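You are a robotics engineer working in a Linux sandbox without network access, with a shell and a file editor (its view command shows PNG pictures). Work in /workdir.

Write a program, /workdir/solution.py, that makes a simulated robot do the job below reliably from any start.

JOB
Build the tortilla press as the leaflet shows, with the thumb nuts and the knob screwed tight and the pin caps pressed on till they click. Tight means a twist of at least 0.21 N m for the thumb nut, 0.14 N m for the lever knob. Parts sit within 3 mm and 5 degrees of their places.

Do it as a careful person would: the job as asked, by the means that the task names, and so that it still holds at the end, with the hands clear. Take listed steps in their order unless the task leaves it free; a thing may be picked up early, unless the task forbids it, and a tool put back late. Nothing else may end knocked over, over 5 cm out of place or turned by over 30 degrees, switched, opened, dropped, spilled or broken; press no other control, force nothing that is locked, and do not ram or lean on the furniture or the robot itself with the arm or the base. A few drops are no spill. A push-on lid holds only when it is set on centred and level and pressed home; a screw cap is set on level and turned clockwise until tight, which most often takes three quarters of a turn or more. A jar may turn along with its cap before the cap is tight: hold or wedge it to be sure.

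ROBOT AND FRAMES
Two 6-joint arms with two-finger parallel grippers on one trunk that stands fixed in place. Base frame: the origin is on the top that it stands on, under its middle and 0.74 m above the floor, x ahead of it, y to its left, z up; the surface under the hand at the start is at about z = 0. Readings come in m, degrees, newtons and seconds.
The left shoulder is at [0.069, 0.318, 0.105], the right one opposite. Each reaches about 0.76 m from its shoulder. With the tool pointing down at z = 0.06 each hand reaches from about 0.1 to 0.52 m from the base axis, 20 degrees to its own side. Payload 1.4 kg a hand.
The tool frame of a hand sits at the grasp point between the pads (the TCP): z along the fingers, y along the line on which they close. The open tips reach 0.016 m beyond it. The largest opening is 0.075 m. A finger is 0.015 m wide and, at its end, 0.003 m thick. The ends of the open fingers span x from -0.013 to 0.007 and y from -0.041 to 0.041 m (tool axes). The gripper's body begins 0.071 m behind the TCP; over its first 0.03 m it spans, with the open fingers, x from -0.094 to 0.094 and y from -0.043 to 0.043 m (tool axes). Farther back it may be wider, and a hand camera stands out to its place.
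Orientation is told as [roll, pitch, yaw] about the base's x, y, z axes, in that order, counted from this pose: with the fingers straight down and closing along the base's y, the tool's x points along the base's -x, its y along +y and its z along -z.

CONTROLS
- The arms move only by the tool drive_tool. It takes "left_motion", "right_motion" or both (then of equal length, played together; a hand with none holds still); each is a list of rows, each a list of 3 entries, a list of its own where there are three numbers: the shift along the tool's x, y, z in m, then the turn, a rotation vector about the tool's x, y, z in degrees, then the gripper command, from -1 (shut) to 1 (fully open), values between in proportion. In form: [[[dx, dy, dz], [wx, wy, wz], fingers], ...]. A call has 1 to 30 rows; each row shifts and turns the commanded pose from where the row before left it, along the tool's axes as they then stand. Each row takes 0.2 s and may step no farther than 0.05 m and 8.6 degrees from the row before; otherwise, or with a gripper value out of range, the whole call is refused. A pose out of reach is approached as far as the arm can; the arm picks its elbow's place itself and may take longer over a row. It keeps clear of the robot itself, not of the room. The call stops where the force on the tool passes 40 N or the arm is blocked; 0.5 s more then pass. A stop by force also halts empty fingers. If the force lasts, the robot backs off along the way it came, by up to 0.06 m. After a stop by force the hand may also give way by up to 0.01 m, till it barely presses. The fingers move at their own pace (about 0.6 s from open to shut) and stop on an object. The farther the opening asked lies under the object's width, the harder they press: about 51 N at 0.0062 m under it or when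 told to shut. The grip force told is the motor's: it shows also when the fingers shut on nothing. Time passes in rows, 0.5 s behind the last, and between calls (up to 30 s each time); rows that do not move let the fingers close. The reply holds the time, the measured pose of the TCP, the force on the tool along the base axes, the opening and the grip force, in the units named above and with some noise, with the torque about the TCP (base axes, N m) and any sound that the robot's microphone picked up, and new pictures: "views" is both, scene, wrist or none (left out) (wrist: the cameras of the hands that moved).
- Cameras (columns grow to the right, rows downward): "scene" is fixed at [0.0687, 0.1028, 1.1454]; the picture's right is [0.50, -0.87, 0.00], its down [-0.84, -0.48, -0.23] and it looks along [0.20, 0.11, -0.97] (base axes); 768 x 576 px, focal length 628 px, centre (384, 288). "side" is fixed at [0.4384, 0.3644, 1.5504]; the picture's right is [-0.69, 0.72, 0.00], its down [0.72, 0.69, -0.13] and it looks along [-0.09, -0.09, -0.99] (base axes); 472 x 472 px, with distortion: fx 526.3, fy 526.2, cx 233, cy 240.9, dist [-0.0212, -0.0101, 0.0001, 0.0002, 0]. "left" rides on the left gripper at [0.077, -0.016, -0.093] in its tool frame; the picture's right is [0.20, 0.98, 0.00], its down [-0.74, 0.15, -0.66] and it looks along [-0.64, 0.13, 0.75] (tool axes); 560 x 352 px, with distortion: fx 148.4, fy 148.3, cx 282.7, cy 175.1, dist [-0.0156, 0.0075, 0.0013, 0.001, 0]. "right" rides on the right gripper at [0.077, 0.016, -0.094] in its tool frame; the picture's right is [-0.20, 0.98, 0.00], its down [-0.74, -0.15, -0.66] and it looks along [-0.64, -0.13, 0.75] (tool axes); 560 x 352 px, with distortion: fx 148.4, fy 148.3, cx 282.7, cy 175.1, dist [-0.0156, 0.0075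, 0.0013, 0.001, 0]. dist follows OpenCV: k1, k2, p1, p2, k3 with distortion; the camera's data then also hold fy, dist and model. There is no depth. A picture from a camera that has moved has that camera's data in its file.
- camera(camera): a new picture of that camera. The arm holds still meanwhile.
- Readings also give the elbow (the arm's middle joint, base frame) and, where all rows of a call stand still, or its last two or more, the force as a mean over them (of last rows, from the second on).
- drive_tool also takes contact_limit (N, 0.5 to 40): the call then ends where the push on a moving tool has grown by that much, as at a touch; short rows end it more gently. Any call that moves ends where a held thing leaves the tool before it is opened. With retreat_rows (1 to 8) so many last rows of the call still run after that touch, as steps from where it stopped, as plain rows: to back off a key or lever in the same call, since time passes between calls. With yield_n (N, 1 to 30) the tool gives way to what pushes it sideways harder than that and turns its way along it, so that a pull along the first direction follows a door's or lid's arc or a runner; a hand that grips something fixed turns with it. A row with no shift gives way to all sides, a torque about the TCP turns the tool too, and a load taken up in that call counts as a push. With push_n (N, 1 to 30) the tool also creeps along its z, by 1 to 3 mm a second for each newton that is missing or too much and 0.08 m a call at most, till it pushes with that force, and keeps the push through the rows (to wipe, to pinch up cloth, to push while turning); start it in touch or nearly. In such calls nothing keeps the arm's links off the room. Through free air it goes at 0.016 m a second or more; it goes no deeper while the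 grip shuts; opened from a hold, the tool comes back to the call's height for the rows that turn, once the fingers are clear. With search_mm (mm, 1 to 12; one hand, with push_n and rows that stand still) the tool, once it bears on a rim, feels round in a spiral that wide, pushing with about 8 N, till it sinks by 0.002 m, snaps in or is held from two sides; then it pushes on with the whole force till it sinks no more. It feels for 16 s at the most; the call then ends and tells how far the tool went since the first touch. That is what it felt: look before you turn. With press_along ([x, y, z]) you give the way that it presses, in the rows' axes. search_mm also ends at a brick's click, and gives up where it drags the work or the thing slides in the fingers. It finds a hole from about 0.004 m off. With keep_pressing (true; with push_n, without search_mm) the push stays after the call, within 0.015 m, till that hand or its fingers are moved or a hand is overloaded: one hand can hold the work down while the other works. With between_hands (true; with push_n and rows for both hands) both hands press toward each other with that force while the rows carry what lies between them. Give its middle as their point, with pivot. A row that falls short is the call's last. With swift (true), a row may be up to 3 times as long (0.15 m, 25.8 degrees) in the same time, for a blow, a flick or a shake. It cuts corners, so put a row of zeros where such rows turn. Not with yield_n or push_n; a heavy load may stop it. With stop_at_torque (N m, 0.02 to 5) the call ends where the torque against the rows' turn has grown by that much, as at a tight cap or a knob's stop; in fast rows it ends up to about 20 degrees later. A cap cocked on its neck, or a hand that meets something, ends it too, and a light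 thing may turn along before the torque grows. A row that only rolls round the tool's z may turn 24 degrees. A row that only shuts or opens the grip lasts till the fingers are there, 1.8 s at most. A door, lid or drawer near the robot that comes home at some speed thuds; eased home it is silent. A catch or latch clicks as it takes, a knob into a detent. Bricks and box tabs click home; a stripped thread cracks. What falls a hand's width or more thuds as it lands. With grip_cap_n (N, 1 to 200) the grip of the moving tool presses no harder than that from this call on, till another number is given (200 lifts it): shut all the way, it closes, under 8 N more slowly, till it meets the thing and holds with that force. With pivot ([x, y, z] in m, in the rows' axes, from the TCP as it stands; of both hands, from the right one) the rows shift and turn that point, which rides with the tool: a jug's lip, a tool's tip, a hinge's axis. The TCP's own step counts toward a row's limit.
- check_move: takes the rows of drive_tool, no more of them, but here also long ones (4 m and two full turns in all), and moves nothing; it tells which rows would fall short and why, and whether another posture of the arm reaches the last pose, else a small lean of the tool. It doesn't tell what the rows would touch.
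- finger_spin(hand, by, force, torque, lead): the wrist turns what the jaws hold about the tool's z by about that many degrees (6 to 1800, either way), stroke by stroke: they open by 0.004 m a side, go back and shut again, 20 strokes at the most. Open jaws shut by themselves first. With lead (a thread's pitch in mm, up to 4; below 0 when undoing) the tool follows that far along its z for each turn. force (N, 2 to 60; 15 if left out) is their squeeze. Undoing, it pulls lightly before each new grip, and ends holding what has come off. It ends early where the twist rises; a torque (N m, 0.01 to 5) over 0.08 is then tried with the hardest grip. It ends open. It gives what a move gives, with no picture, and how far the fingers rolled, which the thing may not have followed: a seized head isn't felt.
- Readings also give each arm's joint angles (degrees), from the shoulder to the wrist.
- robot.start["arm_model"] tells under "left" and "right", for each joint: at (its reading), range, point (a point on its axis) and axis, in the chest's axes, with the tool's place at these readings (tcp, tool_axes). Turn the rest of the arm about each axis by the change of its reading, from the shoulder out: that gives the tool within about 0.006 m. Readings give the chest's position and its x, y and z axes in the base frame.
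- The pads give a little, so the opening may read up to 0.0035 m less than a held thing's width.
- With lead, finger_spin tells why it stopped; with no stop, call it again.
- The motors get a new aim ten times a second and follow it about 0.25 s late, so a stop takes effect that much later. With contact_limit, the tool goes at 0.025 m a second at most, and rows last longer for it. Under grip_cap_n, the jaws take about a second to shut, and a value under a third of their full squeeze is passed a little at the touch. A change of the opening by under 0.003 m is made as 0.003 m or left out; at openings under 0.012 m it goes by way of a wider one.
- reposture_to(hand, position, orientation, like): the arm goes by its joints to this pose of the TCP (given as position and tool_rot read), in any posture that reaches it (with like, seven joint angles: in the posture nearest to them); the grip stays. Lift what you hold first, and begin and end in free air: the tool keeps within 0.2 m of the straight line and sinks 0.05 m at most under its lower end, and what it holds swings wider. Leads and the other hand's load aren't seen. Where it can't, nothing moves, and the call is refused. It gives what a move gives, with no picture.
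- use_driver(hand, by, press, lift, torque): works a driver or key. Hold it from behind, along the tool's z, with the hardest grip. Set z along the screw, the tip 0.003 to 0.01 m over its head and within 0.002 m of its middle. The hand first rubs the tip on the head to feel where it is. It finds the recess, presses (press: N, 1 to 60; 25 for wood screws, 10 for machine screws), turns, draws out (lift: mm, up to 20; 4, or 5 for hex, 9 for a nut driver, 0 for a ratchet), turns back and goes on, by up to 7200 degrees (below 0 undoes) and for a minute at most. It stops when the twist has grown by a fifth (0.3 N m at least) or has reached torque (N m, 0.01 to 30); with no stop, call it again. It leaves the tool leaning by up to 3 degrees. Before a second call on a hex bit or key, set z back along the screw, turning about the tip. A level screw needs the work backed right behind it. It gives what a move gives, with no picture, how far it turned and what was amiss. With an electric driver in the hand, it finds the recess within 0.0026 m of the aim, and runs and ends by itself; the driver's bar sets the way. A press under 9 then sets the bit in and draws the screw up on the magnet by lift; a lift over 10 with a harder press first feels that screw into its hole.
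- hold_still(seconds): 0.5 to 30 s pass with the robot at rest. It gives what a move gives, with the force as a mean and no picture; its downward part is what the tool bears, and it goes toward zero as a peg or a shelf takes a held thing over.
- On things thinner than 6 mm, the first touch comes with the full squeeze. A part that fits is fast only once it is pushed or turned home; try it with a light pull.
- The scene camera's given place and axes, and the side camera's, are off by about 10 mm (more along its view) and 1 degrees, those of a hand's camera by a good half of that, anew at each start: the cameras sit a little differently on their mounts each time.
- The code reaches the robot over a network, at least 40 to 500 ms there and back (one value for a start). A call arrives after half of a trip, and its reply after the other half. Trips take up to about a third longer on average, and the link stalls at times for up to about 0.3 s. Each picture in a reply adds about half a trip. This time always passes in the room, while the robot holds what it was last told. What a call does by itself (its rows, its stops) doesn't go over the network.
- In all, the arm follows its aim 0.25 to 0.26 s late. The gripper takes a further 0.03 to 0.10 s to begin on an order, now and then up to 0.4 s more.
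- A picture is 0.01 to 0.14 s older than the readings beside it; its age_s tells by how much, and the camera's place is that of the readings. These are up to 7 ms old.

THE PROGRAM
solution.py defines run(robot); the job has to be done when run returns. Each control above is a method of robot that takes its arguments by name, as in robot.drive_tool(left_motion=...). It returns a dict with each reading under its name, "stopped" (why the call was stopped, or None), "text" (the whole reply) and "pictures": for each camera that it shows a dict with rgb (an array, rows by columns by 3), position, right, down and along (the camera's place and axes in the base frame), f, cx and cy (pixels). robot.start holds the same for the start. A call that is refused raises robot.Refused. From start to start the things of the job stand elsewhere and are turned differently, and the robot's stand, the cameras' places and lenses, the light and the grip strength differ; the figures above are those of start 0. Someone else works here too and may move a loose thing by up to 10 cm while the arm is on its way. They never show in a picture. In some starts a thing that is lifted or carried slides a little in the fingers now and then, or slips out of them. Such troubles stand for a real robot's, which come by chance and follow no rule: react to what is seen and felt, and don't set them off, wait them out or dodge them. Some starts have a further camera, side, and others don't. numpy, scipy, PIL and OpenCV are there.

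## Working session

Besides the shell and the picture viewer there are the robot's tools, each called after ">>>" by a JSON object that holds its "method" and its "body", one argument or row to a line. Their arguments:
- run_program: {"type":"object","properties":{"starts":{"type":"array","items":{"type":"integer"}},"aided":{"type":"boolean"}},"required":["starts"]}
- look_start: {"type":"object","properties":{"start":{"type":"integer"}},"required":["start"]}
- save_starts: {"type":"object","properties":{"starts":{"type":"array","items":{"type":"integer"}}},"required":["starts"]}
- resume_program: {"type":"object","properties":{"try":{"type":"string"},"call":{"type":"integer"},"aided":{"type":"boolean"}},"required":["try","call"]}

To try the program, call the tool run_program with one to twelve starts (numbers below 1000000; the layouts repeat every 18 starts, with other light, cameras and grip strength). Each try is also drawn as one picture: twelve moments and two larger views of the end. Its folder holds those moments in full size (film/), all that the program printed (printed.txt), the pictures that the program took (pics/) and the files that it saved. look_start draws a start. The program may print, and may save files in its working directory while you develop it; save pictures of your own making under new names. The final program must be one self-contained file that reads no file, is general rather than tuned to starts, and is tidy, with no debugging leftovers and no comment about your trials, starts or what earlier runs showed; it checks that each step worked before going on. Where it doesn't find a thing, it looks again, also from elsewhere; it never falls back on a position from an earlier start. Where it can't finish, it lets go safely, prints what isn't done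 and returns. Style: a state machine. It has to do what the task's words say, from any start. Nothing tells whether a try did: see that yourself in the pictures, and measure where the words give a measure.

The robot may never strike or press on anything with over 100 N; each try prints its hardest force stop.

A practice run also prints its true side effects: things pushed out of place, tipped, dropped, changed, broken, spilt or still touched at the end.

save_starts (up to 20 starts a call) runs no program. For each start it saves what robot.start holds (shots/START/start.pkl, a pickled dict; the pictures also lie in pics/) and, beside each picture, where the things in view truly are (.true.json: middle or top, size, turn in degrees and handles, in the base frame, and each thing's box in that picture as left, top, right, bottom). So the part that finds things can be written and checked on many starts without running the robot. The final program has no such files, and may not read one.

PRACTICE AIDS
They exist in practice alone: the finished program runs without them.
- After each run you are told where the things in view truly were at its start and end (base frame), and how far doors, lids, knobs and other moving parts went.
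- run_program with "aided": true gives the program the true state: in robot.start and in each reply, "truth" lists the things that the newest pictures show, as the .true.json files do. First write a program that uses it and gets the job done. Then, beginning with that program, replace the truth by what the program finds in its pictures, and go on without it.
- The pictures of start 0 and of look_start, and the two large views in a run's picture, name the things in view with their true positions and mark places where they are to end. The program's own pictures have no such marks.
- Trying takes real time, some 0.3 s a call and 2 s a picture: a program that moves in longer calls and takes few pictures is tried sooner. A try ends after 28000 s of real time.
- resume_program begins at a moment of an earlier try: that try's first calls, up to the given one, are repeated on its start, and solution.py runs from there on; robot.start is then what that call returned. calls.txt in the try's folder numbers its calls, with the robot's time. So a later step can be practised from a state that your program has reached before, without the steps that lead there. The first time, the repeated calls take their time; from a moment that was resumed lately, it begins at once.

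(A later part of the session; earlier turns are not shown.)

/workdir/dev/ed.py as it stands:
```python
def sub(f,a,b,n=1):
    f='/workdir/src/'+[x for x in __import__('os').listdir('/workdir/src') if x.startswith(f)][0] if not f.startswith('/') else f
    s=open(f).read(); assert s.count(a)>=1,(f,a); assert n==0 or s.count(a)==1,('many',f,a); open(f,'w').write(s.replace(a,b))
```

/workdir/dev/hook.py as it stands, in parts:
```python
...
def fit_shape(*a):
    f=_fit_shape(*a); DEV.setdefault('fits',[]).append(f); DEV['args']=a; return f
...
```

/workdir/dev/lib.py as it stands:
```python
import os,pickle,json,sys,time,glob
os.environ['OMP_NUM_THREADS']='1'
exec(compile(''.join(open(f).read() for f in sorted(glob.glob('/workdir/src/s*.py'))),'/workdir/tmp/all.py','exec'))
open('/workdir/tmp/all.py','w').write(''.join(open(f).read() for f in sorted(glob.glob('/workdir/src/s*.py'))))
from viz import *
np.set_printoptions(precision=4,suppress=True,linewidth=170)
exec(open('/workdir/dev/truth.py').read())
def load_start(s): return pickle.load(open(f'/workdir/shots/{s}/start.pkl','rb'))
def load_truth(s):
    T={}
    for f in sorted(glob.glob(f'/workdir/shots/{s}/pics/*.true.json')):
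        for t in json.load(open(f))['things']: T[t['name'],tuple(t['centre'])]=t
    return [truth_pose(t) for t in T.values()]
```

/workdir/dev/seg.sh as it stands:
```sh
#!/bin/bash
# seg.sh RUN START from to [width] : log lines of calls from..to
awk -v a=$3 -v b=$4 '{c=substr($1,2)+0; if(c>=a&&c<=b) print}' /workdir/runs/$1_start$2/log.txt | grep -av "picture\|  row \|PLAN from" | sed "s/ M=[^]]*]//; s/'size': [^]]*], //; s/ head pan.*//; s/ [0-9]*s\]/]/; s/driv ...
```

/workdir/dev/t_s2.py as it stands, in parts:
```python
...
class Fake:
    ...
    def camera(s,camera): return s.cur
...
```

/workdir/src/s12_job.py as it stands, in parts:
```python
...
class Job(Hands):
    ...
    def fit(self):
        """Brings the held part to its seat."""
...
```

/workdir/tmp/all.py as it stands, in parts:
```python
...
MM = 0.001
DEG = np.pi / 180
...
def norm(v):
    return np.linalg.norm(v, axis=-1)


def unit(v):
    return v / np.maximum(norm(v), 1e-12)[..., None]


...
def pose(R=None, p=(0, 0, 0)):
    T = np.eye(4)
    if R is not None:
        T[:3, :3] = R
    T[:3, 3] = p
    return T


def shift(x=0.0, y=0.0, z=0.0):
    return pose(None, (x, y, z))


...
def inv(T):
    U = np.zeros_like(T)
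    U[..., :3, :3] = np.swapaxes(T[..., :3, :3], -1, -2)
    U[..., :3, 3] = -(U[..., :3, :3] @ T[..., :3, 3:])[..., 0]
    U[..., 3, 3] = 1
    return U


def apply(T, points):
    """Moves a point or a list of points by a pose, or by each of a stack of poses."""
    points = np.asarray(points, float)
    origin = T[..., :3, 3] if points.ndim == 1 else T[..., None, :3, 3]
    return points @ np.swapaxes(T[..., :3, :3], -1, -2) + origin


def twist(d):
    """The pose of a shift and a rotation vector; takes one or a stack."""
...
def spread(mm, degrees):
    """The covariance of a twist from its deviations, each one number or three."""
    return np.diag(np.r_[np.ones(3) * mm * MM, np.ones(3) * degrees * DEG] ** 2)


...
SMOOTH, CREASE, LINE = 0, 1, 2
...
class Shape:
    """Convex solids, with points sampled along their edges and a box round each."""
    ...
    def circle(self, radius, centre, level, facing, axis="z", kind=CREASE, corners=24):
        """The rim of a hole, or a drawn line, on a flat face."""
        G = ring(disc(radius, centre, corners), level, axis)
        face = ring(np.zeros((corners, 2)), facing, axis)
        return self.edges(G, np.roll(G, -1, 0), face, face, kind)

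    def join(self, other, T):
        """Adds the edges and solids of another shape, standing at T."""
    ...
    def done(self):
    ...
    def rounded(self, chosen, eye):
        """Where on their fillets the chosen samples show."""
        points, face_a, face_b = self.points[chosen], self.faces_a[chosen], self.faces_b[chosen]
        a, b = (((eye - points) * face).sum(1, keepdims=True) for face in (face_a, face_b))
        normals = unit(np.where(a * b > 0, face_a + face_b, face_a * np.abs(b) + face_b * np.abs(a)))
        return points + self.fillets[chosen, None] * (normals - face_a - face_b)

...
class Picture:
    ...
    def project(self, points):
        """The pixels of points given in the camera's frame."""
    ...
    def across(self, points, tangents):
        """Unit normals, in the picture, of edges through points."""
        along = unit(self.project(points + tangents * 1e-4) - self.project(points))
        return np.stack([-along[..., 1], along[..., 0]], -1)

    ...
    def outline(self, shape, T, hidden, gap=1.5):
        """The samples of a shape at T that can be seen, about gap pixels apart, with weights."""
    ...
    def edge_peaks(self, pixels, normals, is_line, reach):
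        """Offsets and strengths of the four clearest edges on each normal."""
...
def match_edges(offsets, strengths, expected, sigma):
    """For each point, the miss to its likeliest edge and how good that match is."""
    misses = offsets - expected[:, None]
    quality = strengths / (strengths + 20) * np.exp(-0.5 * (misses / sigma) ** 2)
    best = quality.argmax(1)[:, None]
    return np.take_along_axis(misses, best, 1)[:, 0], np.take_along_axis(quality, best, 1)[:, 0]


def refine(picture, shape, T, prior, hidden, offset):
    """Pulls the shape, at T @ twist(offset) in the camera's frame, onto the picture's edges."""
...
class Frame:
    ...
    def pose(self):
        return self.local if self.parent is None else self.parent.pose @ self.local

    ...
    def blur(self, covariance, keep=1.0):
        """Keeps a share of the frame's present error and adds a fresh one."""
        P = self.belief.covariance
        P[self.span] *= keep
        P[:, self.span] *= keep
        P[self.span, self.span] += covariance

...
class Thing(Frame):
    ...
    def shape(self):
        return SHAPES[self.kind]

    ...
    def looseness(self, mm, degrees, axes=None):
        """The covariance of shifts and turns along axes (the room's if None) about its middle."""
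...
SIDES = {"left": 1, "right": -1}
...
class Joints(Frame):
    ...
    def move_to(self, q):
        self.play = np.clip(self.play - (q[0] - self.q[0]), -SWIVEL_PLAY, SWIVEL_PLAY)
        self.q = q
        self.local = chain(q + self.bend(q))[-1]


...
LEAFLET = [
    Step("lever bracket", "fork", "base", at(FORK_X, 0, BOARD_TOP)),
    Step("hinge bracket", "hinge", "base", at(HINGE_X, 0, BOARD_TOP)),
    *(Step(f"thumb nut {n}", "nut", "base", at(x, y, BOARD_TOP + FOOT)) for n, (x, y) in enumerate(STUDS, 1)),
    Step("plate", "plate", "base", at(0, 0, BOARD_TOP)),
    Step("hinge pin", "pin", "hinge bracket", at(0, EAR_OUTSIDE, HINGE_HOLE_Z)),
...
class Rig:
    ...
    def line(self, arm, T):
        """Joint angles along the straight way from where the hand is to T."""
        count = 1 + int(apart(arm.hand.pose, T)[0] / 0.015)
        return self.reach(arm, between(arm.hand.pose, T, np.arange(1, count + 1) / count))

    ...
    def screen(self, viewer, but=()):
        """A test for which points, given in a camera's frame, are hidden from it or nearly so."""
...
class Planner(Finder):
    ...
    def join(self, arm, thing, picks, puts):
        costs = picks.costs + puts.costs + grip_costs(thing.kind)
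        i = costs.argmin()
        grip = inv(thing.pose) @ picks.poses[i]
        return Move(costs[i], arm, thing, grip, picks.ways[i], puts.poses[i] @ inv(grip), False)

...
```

```bash
cd /workdir; for s in 37 39 40 41; do dev/sum.sh 035 $s; done | uniq | cut -c1-600 | awk '!seen[substr($0,7)]++'; grep -a -n "STATE choose lever pin" runs/035_start40/log.txt | head -3
```

```text
== /workdir/runs/035_start37 [1049 1840s]
 78:R0.12 s-0.5/0.8 L1.3 [lever bracket 105:R0.14 s0.4/0.7 L0.8 [hinge bracket 135:R0.02 s1.8/1.9 L1.5 T2237 T2239 L1.4 [thumb nut 1 223:R0.04 s-0.8/0.8 L0.8 T2241 T2242 L2.0 [thumb nut 2 292:R0.08 s-0.6/1.0 L1.1 T2196 T2198 L0.3 [thumb nut 3 359:R0.31 s0.1/0.6 L0.4 T2202 T2204 L0.4 [thumb nut 4 425:L0.76~ 447:R0.12 s0.4/0.8 L1.5 [plate 484:R0.31 s0.2/1.6 L2.1 [hinge pin 517:R4.97
  528 TROUBLE no free way for the left arm
    RECOVER 537:R3.6 s2.0/3.9 s1.7/4.1 s2.6/6.4
  612 TROUBLE the cap does not go into its place
    RECOVER 623:R5.34 s-0.4/0.7
  667 stopped in row 6 (left hand): the arm was blocked (hand on something outside); the commanded pose is now the measured one stopped in row 6 (left hand)
    L2.2? PRESS (snap) [hinge cap
  738 TROUBLE no grip takes the pad to its place
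    RECOVER
  1017 TROUBLE no grip takes the pad to its place
    GIVE_UP
== /workdir/runs/035_start39 numpy.linalg.LinAlgError: Singular
 42:L0.69 s-1.1/3.3 L4.7
  84 TROUBLE the fork is not in its place
    RECOVER [lever bracket 86:L0.34 s0.6/1.8 L1.7 [hinge bracket 123:L0.12 s3.9/5.2
  aise raise LinAlgError("Singular matrix")
  umpy.linalg.LinAlgError: numpy.linalg.LinAlgError: Singular matrix
   
== /workdir/runs/035_start40 [902 2459s]
 40:L0.55 s-0.3/4.0 s-0.3/2.4 L2.3 [lever bracket 111:L3.64 s-0.1/1.1 L1.2 [hinge bracket 139:R0.04 s0.3/1.5 L1.2 T2216 T2218 L0.6? [thumb nut 1 238:L0.0 s-0.3/1.2 L1.2? T2239 T2241 L0.2? [thumb nut 2 322:L0.6
  325 FORGET cap [304.44 -75.51  11.17]
    327:L0.6 s0.0/0.2 L0.5 T2173 T2176 L0.1 [thumb nut 3 396:R0.16 s-0.7/0.4 L0.4 T2138 T2145 L0.2 [thumb nut 4 477:L0.99 s-0.1/0.7 L0.6 [plate 512:L0.64 s-0.1/1.2 L1.5 [hinge pin 566:R4.73 s0.3/1.8 (snap) L0.6 [hinge cap 606:R0.32 s0.6/0.7 L0.5 [wear pad 642:R1.28~ 659:R1.01 s0.3/0.5 L0.5 [lever 688:L1.91
  691 FORGET pin [484.47 249.8   11.2 ]
    697:L1.9
  699 FORGET pin [483.66 250.28  11.29]
    710:L2.06
  712 FORGET pin [484.22 250.1   11.37]
    718:L1.85
  720 FORGET pin [484.27 250.53  11.39]
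    728:L1.95
  730 FORGET pin [483.64 250.2   11.4 ]
    736:L1.99
  738 FORGET pin [483.45 250.34  11.42]
    744:L2.0
  746 FORGET pin [483.55 250.28  11.45]
    752:L1.96
  754 FORGET pin [483.33 250.44  11.47]
    760:L1.85
  762 FORGET pin [484.   250.3   11.54]
    770:L1.97
  772 FORGET pin [483.33 250.24  11.53]
    784:L1.98
  786 FORGET pin [483.34 250.52  11.55]
    795:L1.97
  797 FORGET pin [483.29 250.51  11.55]
  807 FORGET pin [483.23 250.34  11.57]
    815:L2.04
  817 FORGET pin [483.3 250.4  11.6]
  827 FORGET pin [483.48 250.5   11.61]
    839:L2.02
  841 FORGET pin [483.31 250.43  11.63]
    855:L2.05
  857 FORGET pin [483.06 250.66  11.64]
  867 FORGET pin [483.15 250.67  11.64]
    875:L1.99
  877 FORGET pin [483.51 250.64  11.66]
    891:L1.95
  893 FORGET pin [483.77 250.52  11.68]
    901:L2.04 GIVE_UP
== /workdir/runs/035_start41 [408 1088s]
 37:R0.25 s0.5/0.4 L0.6 [lever bracket 63:L0.67 s0.7/1.2 L1.3 [hinge bracket 106:R0.0 s-0.8/1.1 L1.0 T2275 T2277 L0.3 [thumb nut 1 201:L0.0 s-0.7/1.0 L1.0 T2203 T2206 L0.6 [thumb nut 2 285:R0.44 s-0.3/0.1 L0.2 T2202 T2203 L0.3 [thumb nut 3 370:R2.18
  385 TROUBLE no free way for the right arm
  386 TROUBLE there is no place for the nut
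2044:[687 1807s] STATE choose lever pin
2066:[692 1820s] STATE choose lever pin
2102:[700 1842s] STATE choose lever pin
```

```bash
cd /workdir; dev/seg.sh 035 40 689 699 200 | grep -a "see pin\|FORGET\|SCAN\|see rest\|STATE"; ls runs/035_start40/ov069*; cd dev; python - <<'E'
import cv2,numpy as np,glob
f=sorted(glob.glob('/workdir/runs/035_start40/ov069*_560.jpg')); print(f)
ims=[cv2.imread(x) for x in f[:2]]
cv2.imwrite('/workdir/tmp/a.png',np.vstack(ims))
E
```

```text
[691] see rest OK 0.37/153 d [0.2 -0.4 0.4 0. -0. 0. ] sd [0.34 0.37 0.3 0.12 0.12 0.2 ] 0.05s
[691] see pin NO 0.14/73 0.16/71 0.16/74 d [0.1 -0.1 0.1 0. -0. -0.1] sd [0.38 0.42 0.35 0.12 0.12 0.35] 0.14s
[691] FORGET pin [484.47 249.8 11.2 ]
[692] see rest OK 0.35/185 d [0.2 -0.1 0.1 0. -0. 0. ] sd [0.28 0.34 0.28 0.11 0.11 0.19] 0.04s
[692] SCAN found [] missing [pin] 1.0s
[692] STATE choose lever pin
[693] see rest OK 0.52/51 d [0. -0. 0. 0. -0. 0.] sd [0.23 0.13 0.36 0.07 0.09 0.18] 0.04s
[693] SCAN found [] missing [pin] 1.5s
[695] see rest OK 0.51/130 d [0. 0. 0. 0. -0. 0.] sd [0.22 0.13 0.36 0.07 0.09 0.17] 0.05s
[695] SCAN found [(pin, [485.0, 250.0])] missing [] 1.8s
[697] see rest OK 0.42/168 d [0.4 0.3 0.3 0.1 -0. -0. ] sd [0.27 0.21 0.31 0.1 0.12 0.18] 0.04s
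[697] see pin OK 0.32/75 d [-0.9 0.1 -0.2 -0. 0. -0.4] sd [0.53 0.63 0.35 0.1 0.12 1. ] 0.04s
[697] SCAN found [] missing [] 0.5s
[697] STATE fetch lever pin
[699] see rest OK 0.38/158 d [0.2 -0.2 0.1 0. -0. 0. ] sd [0.33 0.36 0.29 0.12 0.12 0.18] 0.04s
[699] see pin NO 0.15/78 0.17/72 0.18/75 d [0.7 -0.3 0. 0. -0. -0.5] sd [0.59 0.71 0.36 0.12 0.12 1. ] 0.11s
[699] FORGET pin [483.66 250.28 11.29]
runs/035_start40/ov0691_560.jpg
runs/035_start40/ov0692_560.jpg
runs/035_start40/ov0693_768.jpg
runs/035_start40/ov0695_768.jpg
runs/035_start40/ov0697_560.jpg
runs/035_start40/ov0699_560.jpg
['/workdir/runs/035_start40/ov0691_560.jpg', '/workdir/runs/035_start40/ov0692_560.jpg', '/workdir/runs/035_start40/ov0697_560.jpg', '/workdir/runs/035_start40/ov0699_560.jpg']
```

View /workdir/tmp/a.png

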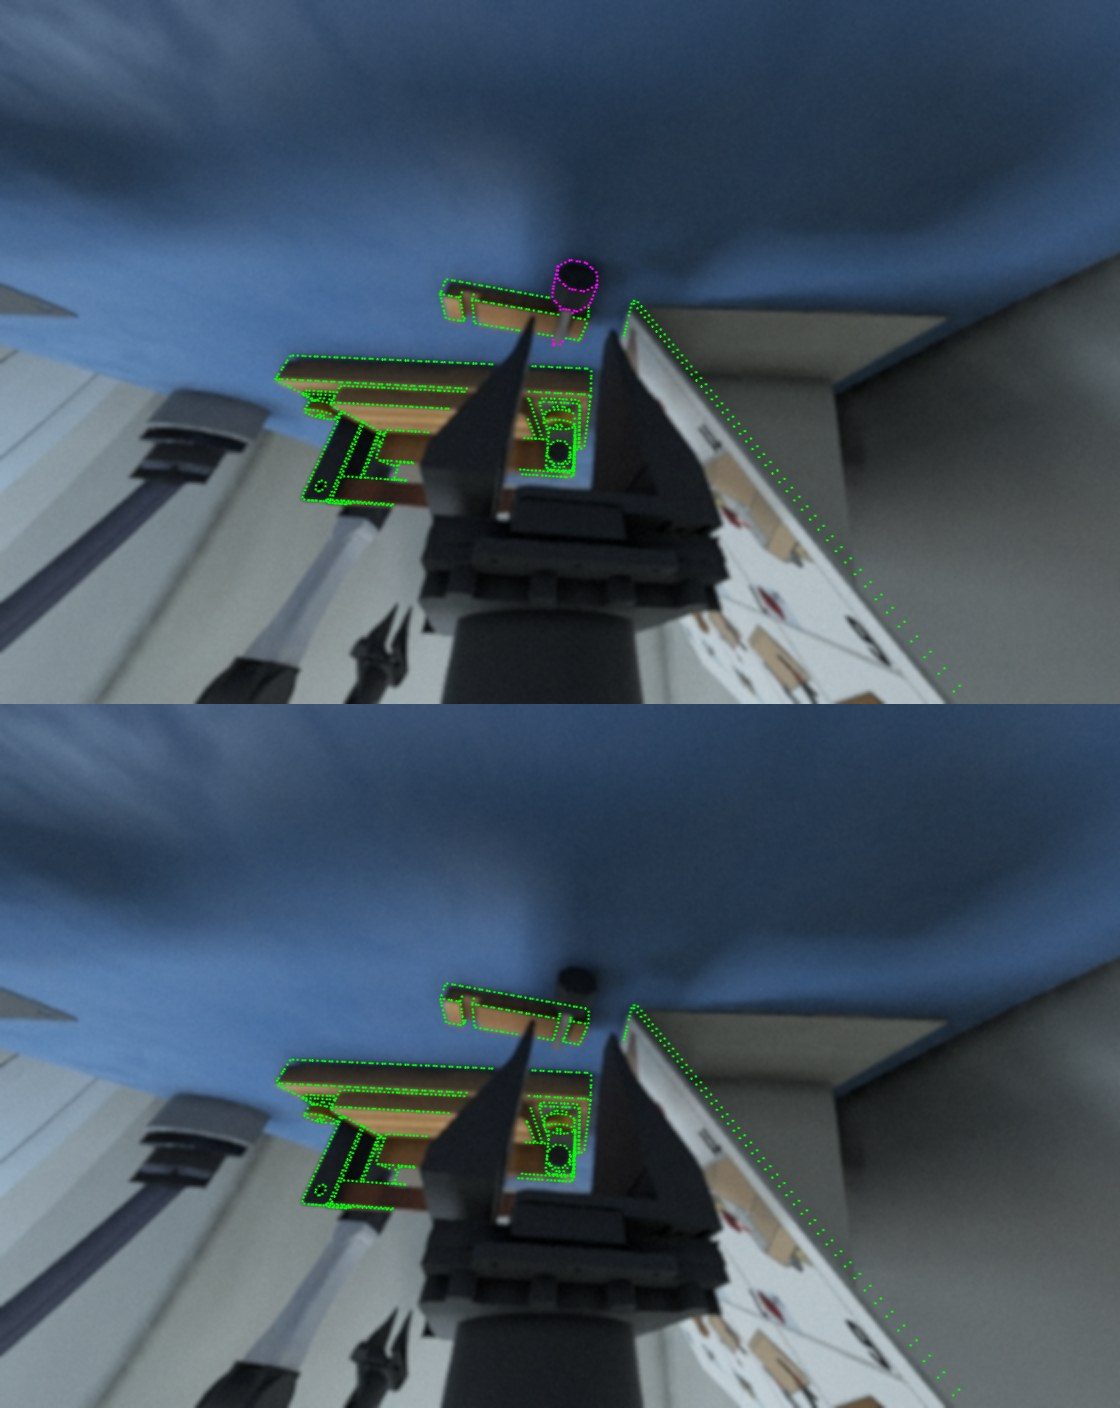

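```bash
cd /workdir; cat src/s03*; cat dev/t_pin.py | head -24
```

```text
# ---------------------------------------------------------------------------------------------
# Pictures, and fitting a shape's edges to one
# ---------------------------------------------------------------------------------------------

PIXEL_CENTRE = np.array([-0.35, -0.31])
OPPONENT_COLOURS = np.array([[0.33, 0.34, 0.33], [0.7, 0, -0.7], [-0.4, 0.8, -0.4]], np.float32)
FIT_ROUNDS = ((6, (3, 2)), (4, (1.5, 1, 1)), (2.5, (0.8, 0.7)))
Fit = namedtuple("Fit", "offset information pull score size")


def ramp(values, low, high):
    return np.clip((values - low) / (high - low), 0, 1)


class Picture:
    def __init__(self, data):
        self.rgb = data["rgb"]
        self.size = np.array(self.rgb.shape[1::-1])
        self.focal = np.array([data["f"], data.get("fy", data["f"])])
        self.centre = np.array([data["cx"], data["cy"]]) + PIXEL_CENTRE
        self.distortion = np.array(data.get("dist", np.zeros(5)), float)
        axes = np.array([data["right"], data["down"], data["along"]]).T
        self.stated_pose = pose(Rotation.from_matrix(axes).as_matrix(), data["position"])
        self.colours = cv2.GaussianBlur(self.rgb.astype(np.float32) @ OPPONENT_COLOURS.T, (0, 0), 0.6)
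        self.maps = {}

    def project(self, points):
        """The pixels of points given in the camera's frame."""
        depth = np.maximum(points[..., 2], 1e-3)
        x, y = (np.clip(points[..., i] / depth, -2.6, 2.6) for i in (0, 1))
        k1, k2, p1, p2, k3 = self.distortion.tolist()
        r2 = x * x + y * y
        scale = 1 + r2 * (k1 + r2 * (k2 + r2 * k3)) + 2 * p1 * y + 2 * p2 * x
        return np.stack([x * scale + p2 * r2, y * scale + p1 * r2], -1) * self.focal + self.centre

    def rays(self, pixels):
        ideal = (np.asarray(pixels, float) - self.centre) / self.focal
        rays = np.c_[ideal, np.ones(len(ideal))]
        for _ in range(5):
            rays[:, :2] += (pixels - self.project(rays)) / self.focal * 0.8
        return rays

    def shows(self, points, pixels, border=3):
        inside = (pixels > border) & (pixels < self.size - 1 - border)
        return inside[..., 0] & inside[..., 1] & (points[..., 2] > 0.02)

    def cells(self, points):
        """The rows and columns in which points of the camera's frame show; zero if they don't."""
        pixels = self.project(points)
        cells = np.rint(pixels).astype(int) * self.shows(points, pixels, 1)[..., None]
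        return cells[..., 1], cells[..., 0]

    @cached_property
    def paints(self):
        """For the table and each finish of the parts, how well each pixel matches it (0 to 1)."""
        r, g, b = np.moveaxis(cv2.GaussianBlur(self.rgb.astype(np.float32), (0, 0), 0.8), 2, 0)
        light = r + g + b + 30
        blue, red = (b - r) / light, (r - g) / light
        bluish = (blue > 0.1) & (light > 200)
        if bluish.mean() > 0.03:
            blue -= np.clip(np.median(blue[bluish]) - 0.165, -0.04, 0.05)
        weights = ramp(blue, 0.05, 0.08) * ramp(light, 150, 220)
        table_blue, table_light = ((cv2.blur(value * weights, (61, 61)) + 0.02 * usual)
                                   / (cv2.blur(weights, (61, 61)) + 0.02)
                                   for value, usual in ((blue, 0.165), (light, 350)))
        shade = light / table_light
        table = ramp(blue / table_blue, 0.4, 0.7) * ramp(shade, 0.3, 0.45) * ramp(shade, 1.6, 1.35)
        warm = ramp(blue, -0.04, -0.1)
        grey = (1 - table) * (1 - warm)
        detail = cv2.blur(np.abs(light - cv2.blur(light, (7, 7))), (15, 15)) / cv2.blur(light, (15, 15))
        return {"table": table, "red": ramp(red, 0.12, 0.2), "wood": warm * ramp(red, 0.28, 0.2),
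                "dark": np.maximum(grey * ramp(shade, 1.1, 0.85), (1 - warm) * ramp(shade, 0.6, 0.45)),
                "light": grey * ramp(shade, 0.7, 1),
                "print": cv2.erode(ramp(detail, 0.006, 0.014), np.ones((9, 9))) * (1 - table),
                "brass": np.maximum(warm * ramp(red, 0.22, 0.13), ramp(shade, 1.3, 1.6))}

    def across(self, points, tangents):
        """Unit normals, in the picture, of edges through points."""
        along = unit(self.project(points + tangents * 1e-4) - self.project(points))
        return np.stack([-along[..., 1], along[..., 0]], -1)

    def motion(self, points, normals):
        """How far each edge point moves along its normal for a twist in the camera's frame."""
        pixels = self.project(points)
        pull = np.stack([((self.project(points + axis * 1e-5) - pixels) * normals).sum(1) / 1e-5
                         for axis in (X, Y, Z)], 1)
        return np.c_[pull, np.cross(points, pull)]

    def sensitivity(self, shape, T, chosen):
        """How far some samples of a shape at T move across their edges for a twist of the shape."""
        points = apply(T, shape.points[chosen])
        return self.motion(points, self.across(points, shape.tangents[chosen] @ T[:3, :3].T)) @ adjoint(T)

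    def outline(self, shape, T, hidden, gap=1.5):
        """The samples of a shape at T that can be seen, about gap pixels apart, with weights."""
        eye = inv(T)[:3, 3]
        chosen = shape.facing(eye)
        points = apply(T, shape.points[chosen])
        pixels = self.project(points)
        ahead = self.project(points + shape.tangents[chosen] @ T[:3, :3].T * 1e-4)
        spans = norm(ahead - pixels) * shape.lengths[chosen] / 1e-4 * self.shows(points, pixels)
        keep = np.diff(np.floor(np.r_[0, np.cumsum(spans)] / gap)) > 0
        keep[keep] = ~shape.hides(eye, shape.points[chosen[keep]])
        keep[keep] = ~hidden(points[keep])
        return chosen[keep], np.clip(spans[keep] / gap, 1, 2)

    def edge_peaks(self, pixels, normals, is_line, reach):
        """Offsets and strengths of the four clearest edges on each normal."""
        steps = np.arange(-reach - 1.5, reach + 1.51, 0.5)
        middle = pixels[:, None] + normals[:, None] * steps[:, None]
        aside = np.c_[normals[:, 1], -normals[:, 0]][:, None]
        a, b, c = (cv2.remap(self.colours, (middle + k * aside).astype(np.float32), None,
                             cv2.INTER_CUBIC, borderMode=cv2.BORDER_REPLICATE) for k in (-1, 0, 1))
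        profile = (a + b + c) / 3
        step = norm(profile[:, 4:] - profile[:, :-4]) / 2 + norm(profile[:, 3:-1] - profile[:, 1:-3])
        dip = 2 * (profile[:, 4:, 0] + profile[:, :-4, 0] - 2 * profile[:, 2:-2, 0])
        response = np.where(is_line[:, None], dip, step)
        before, here, after = response[:, :-2], response[:, 1:-1], response[:, 2:]
        strength = np.maximum(here - 1.5 * norm(c - a)[:, 3:-3] - 4, 0) * (here > before) * (here >= after)
        bend = np.maximum(2 * here - before - after, 1e-6)
        offsets = steps[3:-3] + np.clip(0.25 * (after - before) / bend, -0.5, 0.5)
        best = np.argsort(-strength, axis=1)[:, :4]
        return np.take_along_axis(offsets, best, 1), np.take_along_axis(strength, best, 1)

    def edge_maps(self, blur):
        """For eight directions, how near each pixel is to an edge running that way."""
        if blur not in self.maps:
            gx, gy = (cv2.Sobel(self.colours, cv2.CV_32F, *d) / 8 for d in ((1, 0), (0, 1)))
            xx, xy, yy = (cv2.GaussianBlur((a * b).sum(2), (0, 0), 0.8)
                          for a, b in ((gx, gx), (gx, gy), (gy, gy)))
            width = 2 * (blur // 2) + 1
            maps = []
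            for angle in np.arange(8) * np.pi / 4:
                power = (xx - yy) * float(np.cos(angle)) + 2 * xy * float(np.sin(angle)) - 0.4 * (xx + yy)
                edge = np.maximum(np.sqrt(np.maximum(power, 0) / 0.6) - 1.5, 0)
                edge /= edge + 6
                near = cv2.GaussianBlur(cv2.dilate(edge, np.ones((width, width))), (0, 0), blur * 0.6)
                maps.append(near - 0.7 * cv2.blur(edge, (6 * width + 1, 6 * width + 1)))
            self.maps[blur] = np.array(maps)
        return self.maps[blur]

    def rough_scores(self, points, tangents, poses, blur):
        """How well edge points meet the picture's edges under each of many poses."""
        maps, scores = self.edge_maps(blur), []
        for some in np.array_split(poses, 1 + len(poses) * len(points) // 40000):
            placed = apply(some, points)
            pixels = self.project(placed)
            along = self.project(placed + tangents @ np.swapaxes(some[:, :3, :3], 1, 2) * 1e-4) - pixels
            direction = np.rint(np.arctan2(along[..., 0], -along[..., 1]) / np.pi * 8).astype(int) % 8
            shown = self.shows(placed, pixels, 1)
            cells = np.rint(pixels).astype(int) * shown[..., None]
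            scores.append((maps[direction, cells[..., 1], cells[..., 0]] * shown).mean(1))
        return np.concatenate(scores)


def match_edges(offsets, strengths, expected, sigma):
    """For each point, the miss to its likeliest edge and how good that match is."""
    misses = offsets - expected[:, None]
    quality = strengths / (strengths + 20) * np.exp(-0.5 * (misses / sigma) ** 2)
    best = quality.argmax(1)[:, None]
    return np.take_along_axis(misses, best, 1)[:, 0], np.take_along_axis(quality, best, 1)[:, 0]


def refine(picture, shape, T, prior, hidden, offset):
    """Pulls the shape, at T @ twist(offset) in the camera's frame, onto the picture's edges."""
    stiffness = np.linalg.inv(prior)
    for reach, sigmas in FIT_ROUNDS:
        U = T @ twist(offset)
        chosen, weights = picture.outline(shape, U, hidden)
        if len(chosen) < 8:
            return None
        points = apply(U, shape.rounded(chosen, inv(U)[:3, 3]))
        pixels = picture.project(points)
        normals = picture.across(points, shape.tangents[chosen] @ U[:3, :3].T)
        motion = picture.motion(points, normals) @ adjoint(U)
        motion[:, :3] = motion[:, :3] @ twist(offset)[:3, :3].T
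        pairs = cKDTree(pixels).query_pairs(3.0, output_type="ndarray")
        a, b = pairs.T
        beside = np.abs(((pixels[a] - pixels[b]) * normals[a]).sum(1)) > 0.5
        crowded = np.unique(pairs[beside & (np.abs((normals[a] * normals[b]).sum(1)) > 0.92)])
        weights[crowded] *= 0.2
        peaks = picture.edge_peaks(pixels, normals, shape.kinds[chosen] == LINE, reach)
        step = np.zeros(6)
        for sigma in np.repeat(sigmas, 2):
            misses, quality = match_edges(*peaks, motion @ step, sigma)
            trust = weights * quality / max(sigma, 1) ** 2 / (1 + weights.sum() / 600)
            information = motion.T @ (motion * trust[:, None])
            step += np.linalg.solve(information + stiffness,
                                    motion.T @ (trust * misses) - stiffness @ (offset + step))
        offset = offset + step
    quality = match_edges(*peaks, motion @ step, 0.8)[1]
    return Fit(offset, information, (information + stiffness) @ offset,
               weights @ quality / weights.sum(), weights.sum())


def first_guesses(picture, shape, T, prior, hidden):
    """Offsets to refine from: where the prior is wide, the best of a grid laid over it."""
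    chosen = picture.outline(shape, T, hidden, gap=3)[0]
    if len(chosen) < 5:
        return []
    chosen = chosen[::1 + len(chosen) // 90]
    root = np.linalg.cholesky(prior)
    _, pixels, axes = np.linalg.svd(picture.sensitivity(shape, T, chosen) @ root / np.sqrt(len(chosen)), False)
    if pixels[0] < 1.5:
        return [np.zeros(6)]
    for blur in (2, 3, 4, 6, 8, 12):
        counts = np.floor(3.2 * pixels / blur / 0.9).astype(int)
        if np.prod(2 * counts + 1) < 9000:
            break
    trials = grid(*(np.arange(-n, n + 1) * 0.9 * blur / max(p, 1e-3) for n, p in zip(counts, pixels)))
    trials = trials[norm(trials) < 3.8]
    offsets = trials @ axes @ root.T
    scores = picture.rough_scores(shape.points[chosen], shape.tangents[chosen], T @ twist(offsets), blur)
    scores -= 0.003 * norm(trials) ** 2
    guesses = []
    while len(guesses) < 3 and scores.max() > -1:
        best = scores.argmax()
        guesses.append(offsets[best])
        scores[norm((trials - trials[best]) * pixels) < 2 * blur] = -9
    return guesses


def fit_shape(picture, shape, T, prior, hidden):
    """The best fit of a shape near T, or None where too little of it is in view."""
    guesses = first_guesses(picture, shape, T, prior, hidden)
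    fits = [refine(picture, shape, T, prior, hidden, guess) for guess in guesses]
    return max(filter(None, fits), default=None,
               key=lambda fit: fit.score - 0.004 * fit.offset @ np.linalg.solve(prior, fit.offset))


exec(open('/workdir/dev/lib.py').read())
def load_view(run,n):
    v=pickle.load(open(f'/workdir/runs/{run}/view{n:04d}.pkl','rb'))
    k=sorted(glob.glob(f'/workdir/runs/{run}/view*.pkl')).index(f'/workdir/runs/{run}/view{n:04d}.pkl')
    f=sorted((f for f in glob.glob(f'/workdir/runs/{run}/pics/*.png') if '/000_' not in f),key=lambda f:int(os.path.basename(f).split('_')[0]))[k:]
    d=dict(v['data']); d['rgb']=cv2.imread(f[0])[...,::-1].copy()
    return v,Picture(d)
if __name__=='__main__':
    tiles=[]
    for run,n in [('033_start4',219),('033_start4',221),('033_start1',189),('033_start1',193),('033_start1',205),('033_start6',151),('033_start6',320),('033_start13',173)]:
        while not os.path.exists(f'/workdir/runs/{run}/view{n:04d}.pkl'): n+=1
        v,p=load_view(run,n)
        tiles.append(cv2.resize(p.rgb[70:185,255:325],None,fx=5,fy=5,interpolation=cv2.INTER_CUBIC))
    cv2.imwrite('/workdir/tmp/a.png',np.vstack([np.hstack(tiles[:4]),np.hstack(tiles[4:])])[...,::-1])
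```

```bash
cd /workdir/dev; export OMP_NUM_THREADS=1; cat > replay.py <<'E'
from t_s2 import *
def views(run):
    vs=sorted(glob.glob(f'/workdir/runs/{run}/view*.pkl'))
    fs=sorted((f for f in glob.glob(f'/workdir/runs/{run}/pics/*.png') if '/000_' not in f),key=lambda f:int(os.path.basename(f).split('_')[0]))
    return {int(v[-8:-4]):(v,f) for v,f in zip(vs,fs)}
def load_view(vf):
    v=pickle.load(open(vf[0],'rb')); d=dict(v['data']); d['rgb']=cv2.imread(vf[1])[...,::-1].copy(); return v,Picture(d)
def load_cp(run,call):
    class U(pickle.Unpickler):
        def persistent_load(s,i): return Fake(None) if i=='robot' else globals()[i[6:]]
    f=[f for f in sorted(glob.glob(f'/workdir/runs/{run}/cp*.pkl')) if int(os.path.basename(f)[2:6])<=call][-1]
    return U(open(f,'rb')).load()[1]
def rig_at(run,call,vs=None):
    "the last checkpoint before a view, with arms and things set as they were at that view"
    vs=vs or views(run); call=max(c for c in vs if c<=call); v,p=load_view(vs[call]); job=load_cp(run,call)
    pool=job.things+job.missing; job.things=[]
    for k,T,fitted in v['things']:
        t=min((t for t in pool if t.kind==k),key=lambda t:norm(t.pose[:3,3]-T[:3,3])); pool.remove(t); job.things.append(t); t.want=T
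    job.missing=pool
    for a in job.arms:
        q,a.width,C,H,held=v['arms'][a.name]; a.joints.move_to(q); a.aim=q; a.opening=a.width; a.hand.local=inv(a.tool.pose)@H; a.camera.local=inv(H)@C
        a.held=None if held is None else job.things[held]
        if a.held: a.held.parent=a.hand
    for t in sorted(job.things,key=lambda t:t.parent is not None): t.local=t.want if t.parent is None else inv(t.parent.pose)@t.want
    return job,v,p
E
cat > t_gain.py <<'E'
from replay import *
from collections import defaultdict
R=defaultdict(list); rng=np.random.default_rng(0); old=Picture.edge_peaks
def new(self,pixels,normals,is_line,reach):
    o,s=old(self,pixels,normals,is_line,reach)
    if not hasattr(self,'gain'): self.gain=np.clip(140/(cv2.blur(self.colours[...,0],(5,5))+20),1,3)
    c=np.clip(np.rint(pixels).astype(int),0,self.size-1); return o,s*self.gain[c[:,1],c[:,0]][:,None]
for s in map(int,sys.argv[1:]):
    run=f'035_start{s}'; vs=views(run); first=int(sorted(glob.glob(f'/workdir/runs/{run}/cp*.pkl'))[0].split('/cp')[1][:4])
    for c in [c for c in vs if c>first][::3]:
        job,v,p=rig_at(run,c,vs)
        if v['camera'] not in SIDES: continue
        a=job.arms[v['camera']=='right']
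        for t in job.things:
            if t.parent is None and t.kind in('pin','cap','nut','fork','pad','knob') and norm(t.centre-a.camera.pose[:3,3])<0.22:
                h=job.screen(a.camera,[t]); P=t.looseness((2,2,.3),(.1,.1,2))+spread(.3,.1)
                for tag,U in(('true',t.pose),('decoy',shift(*(0.045*unit(np.r_[rng.normal(size=2),0])))@t.pose)):
                    sc=[]
                    for f in(old,new):
                        Picture.edge_peaks=f; fit=fit_shape(p,t.shape,inv(a.camera.pose)@U,P,h); sc.append(fit.score if fit and fit.size>25 else np.nan)
                    if np.isfinite(sc).all(): R[t.kind,tag].append(sc)
for k in sorted(R):
    A=np.array(R[k]); q=[0,5,20,50] if k[1]=='true' else [50,80,95,100]; print(k,len(A),np.percentile(A[:,0],q).round(2),np.percentile(A[:,1],q).round(2))
E
time python t_gain.py 36 37 38 40 41 42 43 44
```

```text
('cap', 'decoy') 78 [0.   0.06 0.1  0.23] [0.   0.07 0.11 0.27]
('cap', 'true') 86 [0.   0.29 0.36 0.43] [0.   0.34 0.41 0.5 ]
('fork', 'decoy') 3 [0.11 0.11 0.11 0.11] [0.12 0.13 0.13 0.13]
('fork', 'true') 3 [0.37 0.38 0.42 0.5 ] [0.46 0.48 0.52 0.6 ]
('knob', 'decoy') 26 [0.01 0.04 0.07 0.09] [0.02 0.04 0.07 0.13]
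('knob', 'true') 31 [0.3  0.37 0.43 0.52] [0.4  0.44 0.53 0.62]
('nut', 'decoy') 60 [0.   0.03 0.09 0.12] [0.   0.05 0.09 0.13]
('nut', 'true') 66 [0.27 0.3  0.37 0.46] [0.36 0.4  0.46 0.55]
('pad', 'decoy') 19 [0.07 0.13 0.21 0.24] [0.07 0.14 0.22 0.27]
('pad', 'true') 20 [0.49 0.5  0.58 0.64] [0.51 0.54 0.61 0.66]
('pin', 'decoy') 75 [0.04 0.11 0.17 0.29] [0.05 0.12 0.18 0.3 ]
('pin', 'true') 76 [0.16 0.19 0.3  0.34] [0.27 0.31 0.35 0.41]
real	0m58.372s
user	0m55.398s
sys	0m2.319s
```

```bash
cd /workdir/dev; python - <<'E'
from ed import sub
sub('s03','''        best = np.argsort(-strength, axis=1)[:, :4]
        return np.take_along_axis(offsets, best, 1), np.take_along_axis(strength, best, 1)
''','''        best = np.argsort(-strength, axis=1)[:, :4]
        dimness = np.clip(140 / (profile[:, :, 0].mean(1, keepdims=True) + 20), 1, 3)
        return np.take_along_axis(offsets, best, 1), np.take_along_axis(strength, best, 1) * dimness
''')
E
./seg.sh 035 39 52 85 190 | grep -av "TRUTH {name: press base" | grep -a "see\|SHORT\|LEFT\|TRUTH\|WORK\|STATE"
```

```text
[53] see fork OK 0.34/505 0.34/504 0.33/505 d [-0.2 -0.1 0.2 -0.1 -0.1 0.2] sd [0.49 0.23 0.4 0.17 0.55 0.3 ] 0.18s
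[53] STATE fit lever bracket
[55] see base OK 0.39/540 0.40/533 0.40/535 d [2.8 1.2 -0.4 0. 0. 0. ] sd [0.29 0.3 0.36 0.14 0.13 0.14] 0.15s
[55] see fork MOVED 0.28/467 0.46/511 0.47/503 d [-0.2 0.1 -3.7 0.1 0. 0.1] sd [0.54 0.21 0.47 0.16 0.63 0.26] 0.16s
[59] see base OK 0.37/539 0.37/531 0.38/527 d [0.3 0.5 -0.3 0. 0. 0.1] sd [0.26 0.28 0.32 0.14 0.12 0.12] 0.15s
[59] see fork OK 0.44/509 0.44/508 0.44/513 d [0. -0. -0. -0. 0. 0.1] sd [0.4 0.17 0.35 0.12 0.46 0.2 ] 0.16s
[61] see base OK 0.36/531 0.37/542 0.36/534 d [0. 0.3 -0.2 0. 0. 0.1] sd [0.23 0.25 0.28 0.13 0.11 0.11] 0.19s
[61] see fork OK 0.44/509 0.44/508 0.44/506 d [-0. -0. -0. -0. -0. 0.] sd [0.33 0.15 0.3 0.1 0.38 0.17] 0.16s
[62] WORK 14.0 force 0.0 taps 10 [-0.65 0.29 13.92 0.1 0.39 -0.06]
[63] WORK 14.5 force 0 taps 10 [-0.95 -0.53 14.08 0.46 1.08 -0.61]
[65] WORK 14.3 force 0.0 taps 9 [-0.76 0.62 13.84 0.48 0.53 -0.07]
[67] WORK 13.9 force 0.0 taps 8 [-0.31 -0.06 13.7 0.24 0.43 -0.35]
[69] WORK 14.0 force 0.0 taps 7 [-1.64 -0.32 13.76 0.24 0.74 -0.38]
[71] WORK 14.4 force 0.0 taps 6 [-0.55 0.41 14. 0.42 0.44 -0.39]
[73] WORK 14.0 force 0.0 taps 5 [-0.79 0.31 13.68 0.31 0.53 -0.09]
[75] WORK 14.4 force 0.0 taps 4 [-1.33 0.7 13.93 0.46 0.65 -0.25]
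[77] WORK 13.8 force 0.0 taps 3 [-0.29 1.46 13.4 0.42 0.47 -0.31]
[79] WORK 4.6 force 0.0 taps 2 [-1.15 -0.3 4.56 -0.04 0.04 0.36]
[80] WORK -1.1 force 0 taps 2 [-1.05 -0.19 -1.17 -0.05 0.02 -0.03]
[81] see base OK 0.32/602 0.33/592 0.34/619 d [0.7 0.3 -0.4 -0. 0. 0.1] sd [0.29 0.31 0.33 0.13 0.12 0.13] 0.16s
[81] see fork OK 0.39/552 0.38/505 0.39/239 d [0.1 -0. 0. -0. 0. 0. ] sd [0.3 0.14 0.26 0.09 0.33 0.15] 0.14s
[81] SHORT -1.1225356959568542 OFF 3.3221036091668292 [2.64 0.91 -0.87 -0.07 0.06 0.45]
[81] TRUTH {name: lever bracket, centre: [0.232, 0.151, 0.072], yaw: -87.0, tilt: 0, foot_top_z: [0.026, 0.117]}
[84] see base OK 0.41/1066 0.41/1069 0.41/1066 d [-0.6 -0.6 -0.3 -0. 0.1 -0.1] sd [0.26 0.29 0.31 0.1 0.12 0.11] 0.29s
[84] see fork OK 0.40/507 d [-1.6 -0.2 -0.3 -0. 0. -0.2] sd [0.41 0.25 0.45 0.17 0.46 0.23] 0.03s
[84] LEFT True 4.703041828927458 [-4.11 -1.11 -1.22 0.03 -0.09 0.31]
[84] TRUTH {name: lever bracket, centre: [0.232, 0.151, 0.072], yaw: -87.0, tilt: 0, foot_top_z: [0.026, 0.117]}
[84] STATE recover lever bracket
[84] STATE review lever bracket
[84] STATE tick_off lever bracket
[85] STATE choose hinge bracket
```

```bash
cd /workdir/dev; python - <<'E'
import cv2,numpy as np,glob
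R='/workdir/runs/035_start39/'
from replay import *
vs=views('035_start39'); rows=[]
for n in (61,84):
    im=cv2.imread(R+f'ov{n:04d}_560.jpg'); v,p=load_view(vs[n]); raw=cv2.resize(p.rgb[...,::-1],None,fx=2,fy=2,interpolation=cv2.INTER_CUBIC)
    rows.append(np.hstack([x[60:500,260:900] for x in (im,raw)]))
cv2.imwrite('/workdir/tmp/a.png',np.vstack(rows))
E
```

```text
(no output)
```

View /workdir/tmp/a.png

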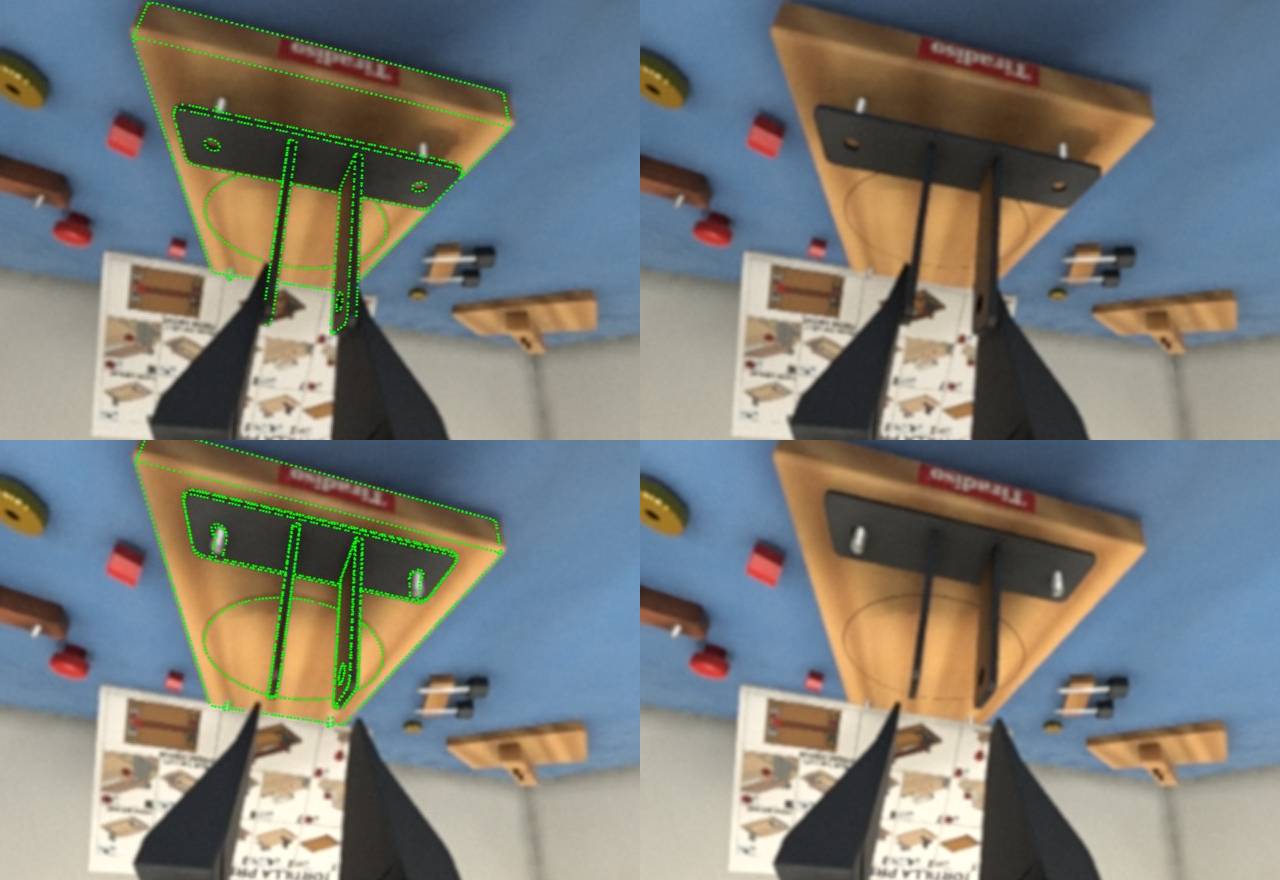

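```bash
cd /workdir/dev; export OMP_NUM_THREADS=1; cat > t_res.py <<'E'
from replay import *
def resid(p,shape,U,hidden):
    chosen,w=p.outline(shape,U,hidden); pts=apply(U,shape.rounded(chosen,inv(U)[:3,3])); px=p.project(pts); n=p.across(pts,shape.tangents[chosen]@U[:3,:3].T)
    m,q=match_edges(*p.edge_peaks(px,n,shape.kinds[chosen]==LINE,3),np.zeros(len(px)),1.5); return px,n,m,q
if __name__=='__main__':
    run,call=sys.argv[1],int(sys.argv[2]); job,v,p=rig_at(run,call); a=job.arms[v['camera']=='right']; print({k:x for k,x in v['data'].items() if k in('f','fy','cx','cy','dist')})
    base=job.fitted['base']; fork=next(t for t in job.things if t.kind=='fork'); seat=LEAFLET[0].seat
    T=inv(a.camera.pose)@base.pose; sh=Shape().join(base.shape,np.eye(4)).join(fork.shape,seat).done(); h=job.screen(a.camera,[base,fork])
    f=refine(p,sh,T,spread(5,2),h,np.zeros(6)); U=T@twist(f.offset); print('compound',f.score,f.offset/np.r_[[MM]*3,[DEG]*3])
    fb=refine(p,base.shape,U,spread(5,2),job.screen(a.camera,[base]),np.zeros(6)); ff=refine(p,fork.shape,U@seat,spread(5,2),job.screen(a.camera,[fork,base]),np.zeros(6))
    for x in fb,ff: print(round(x.score,2),(x.offset/np.r_[[MM]*3,[DEG]*3]).round(2),(np.sqrt(np.diag(np.linalg.inv(x.information)))/np.r_[[MM]*3,[DEG]*3]).round(2))
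    px,n,m,q=resid(p,sh,U,h); k=5; im=cv2.resize(p.rgb[...,::-1],None,fx=k,fy=k,interpolation=cv2.INTER_CUBIC)
    for u,nn,mm,qq in zip(px,n,m,q):
        c=(u+.5)*k; cv2.circle(im,tuple(c.astype(int)),1,(0,255,0),-1)
        if qq>0.15: cv2.line(im,tuple(c.astype(int)),tuple((c+nn*mm*k*4).astype(int)),(255,255,255),1)
    lo,hi=((px.min(0)-8).clip(0)*k).astype(int),((px.max(0)+8)*k).astype(int); cv2.imwrite('/workdir/tmp/a.png',im[lo[1]:hi[1],lo[0]:hi[0]])
E
python t_res.py 035_start39 84
```

```text
{'f': 148.4, 'cx': 282.7, 'cy': 175.1, 'fy': 148.3, 'dist': array([-0.0156,  0.0075,  0.0013,  0.001 ,  0.    ])}
compound 0.37486785920609933 [-0.6664 -0.8421 -0.413   0.2446  0.132  -0.0459]
0.41 [-0.05  0.   -0.18 -0.    0.17 -0.06] [0.32 0.26 0.4  0.35 0.19 0.18]
0.49 [-2.72 -0.53 -0.84 -0.29  0.37  0.28] [0.45 0.2  0.49 0.16 0.6  0.27]
```

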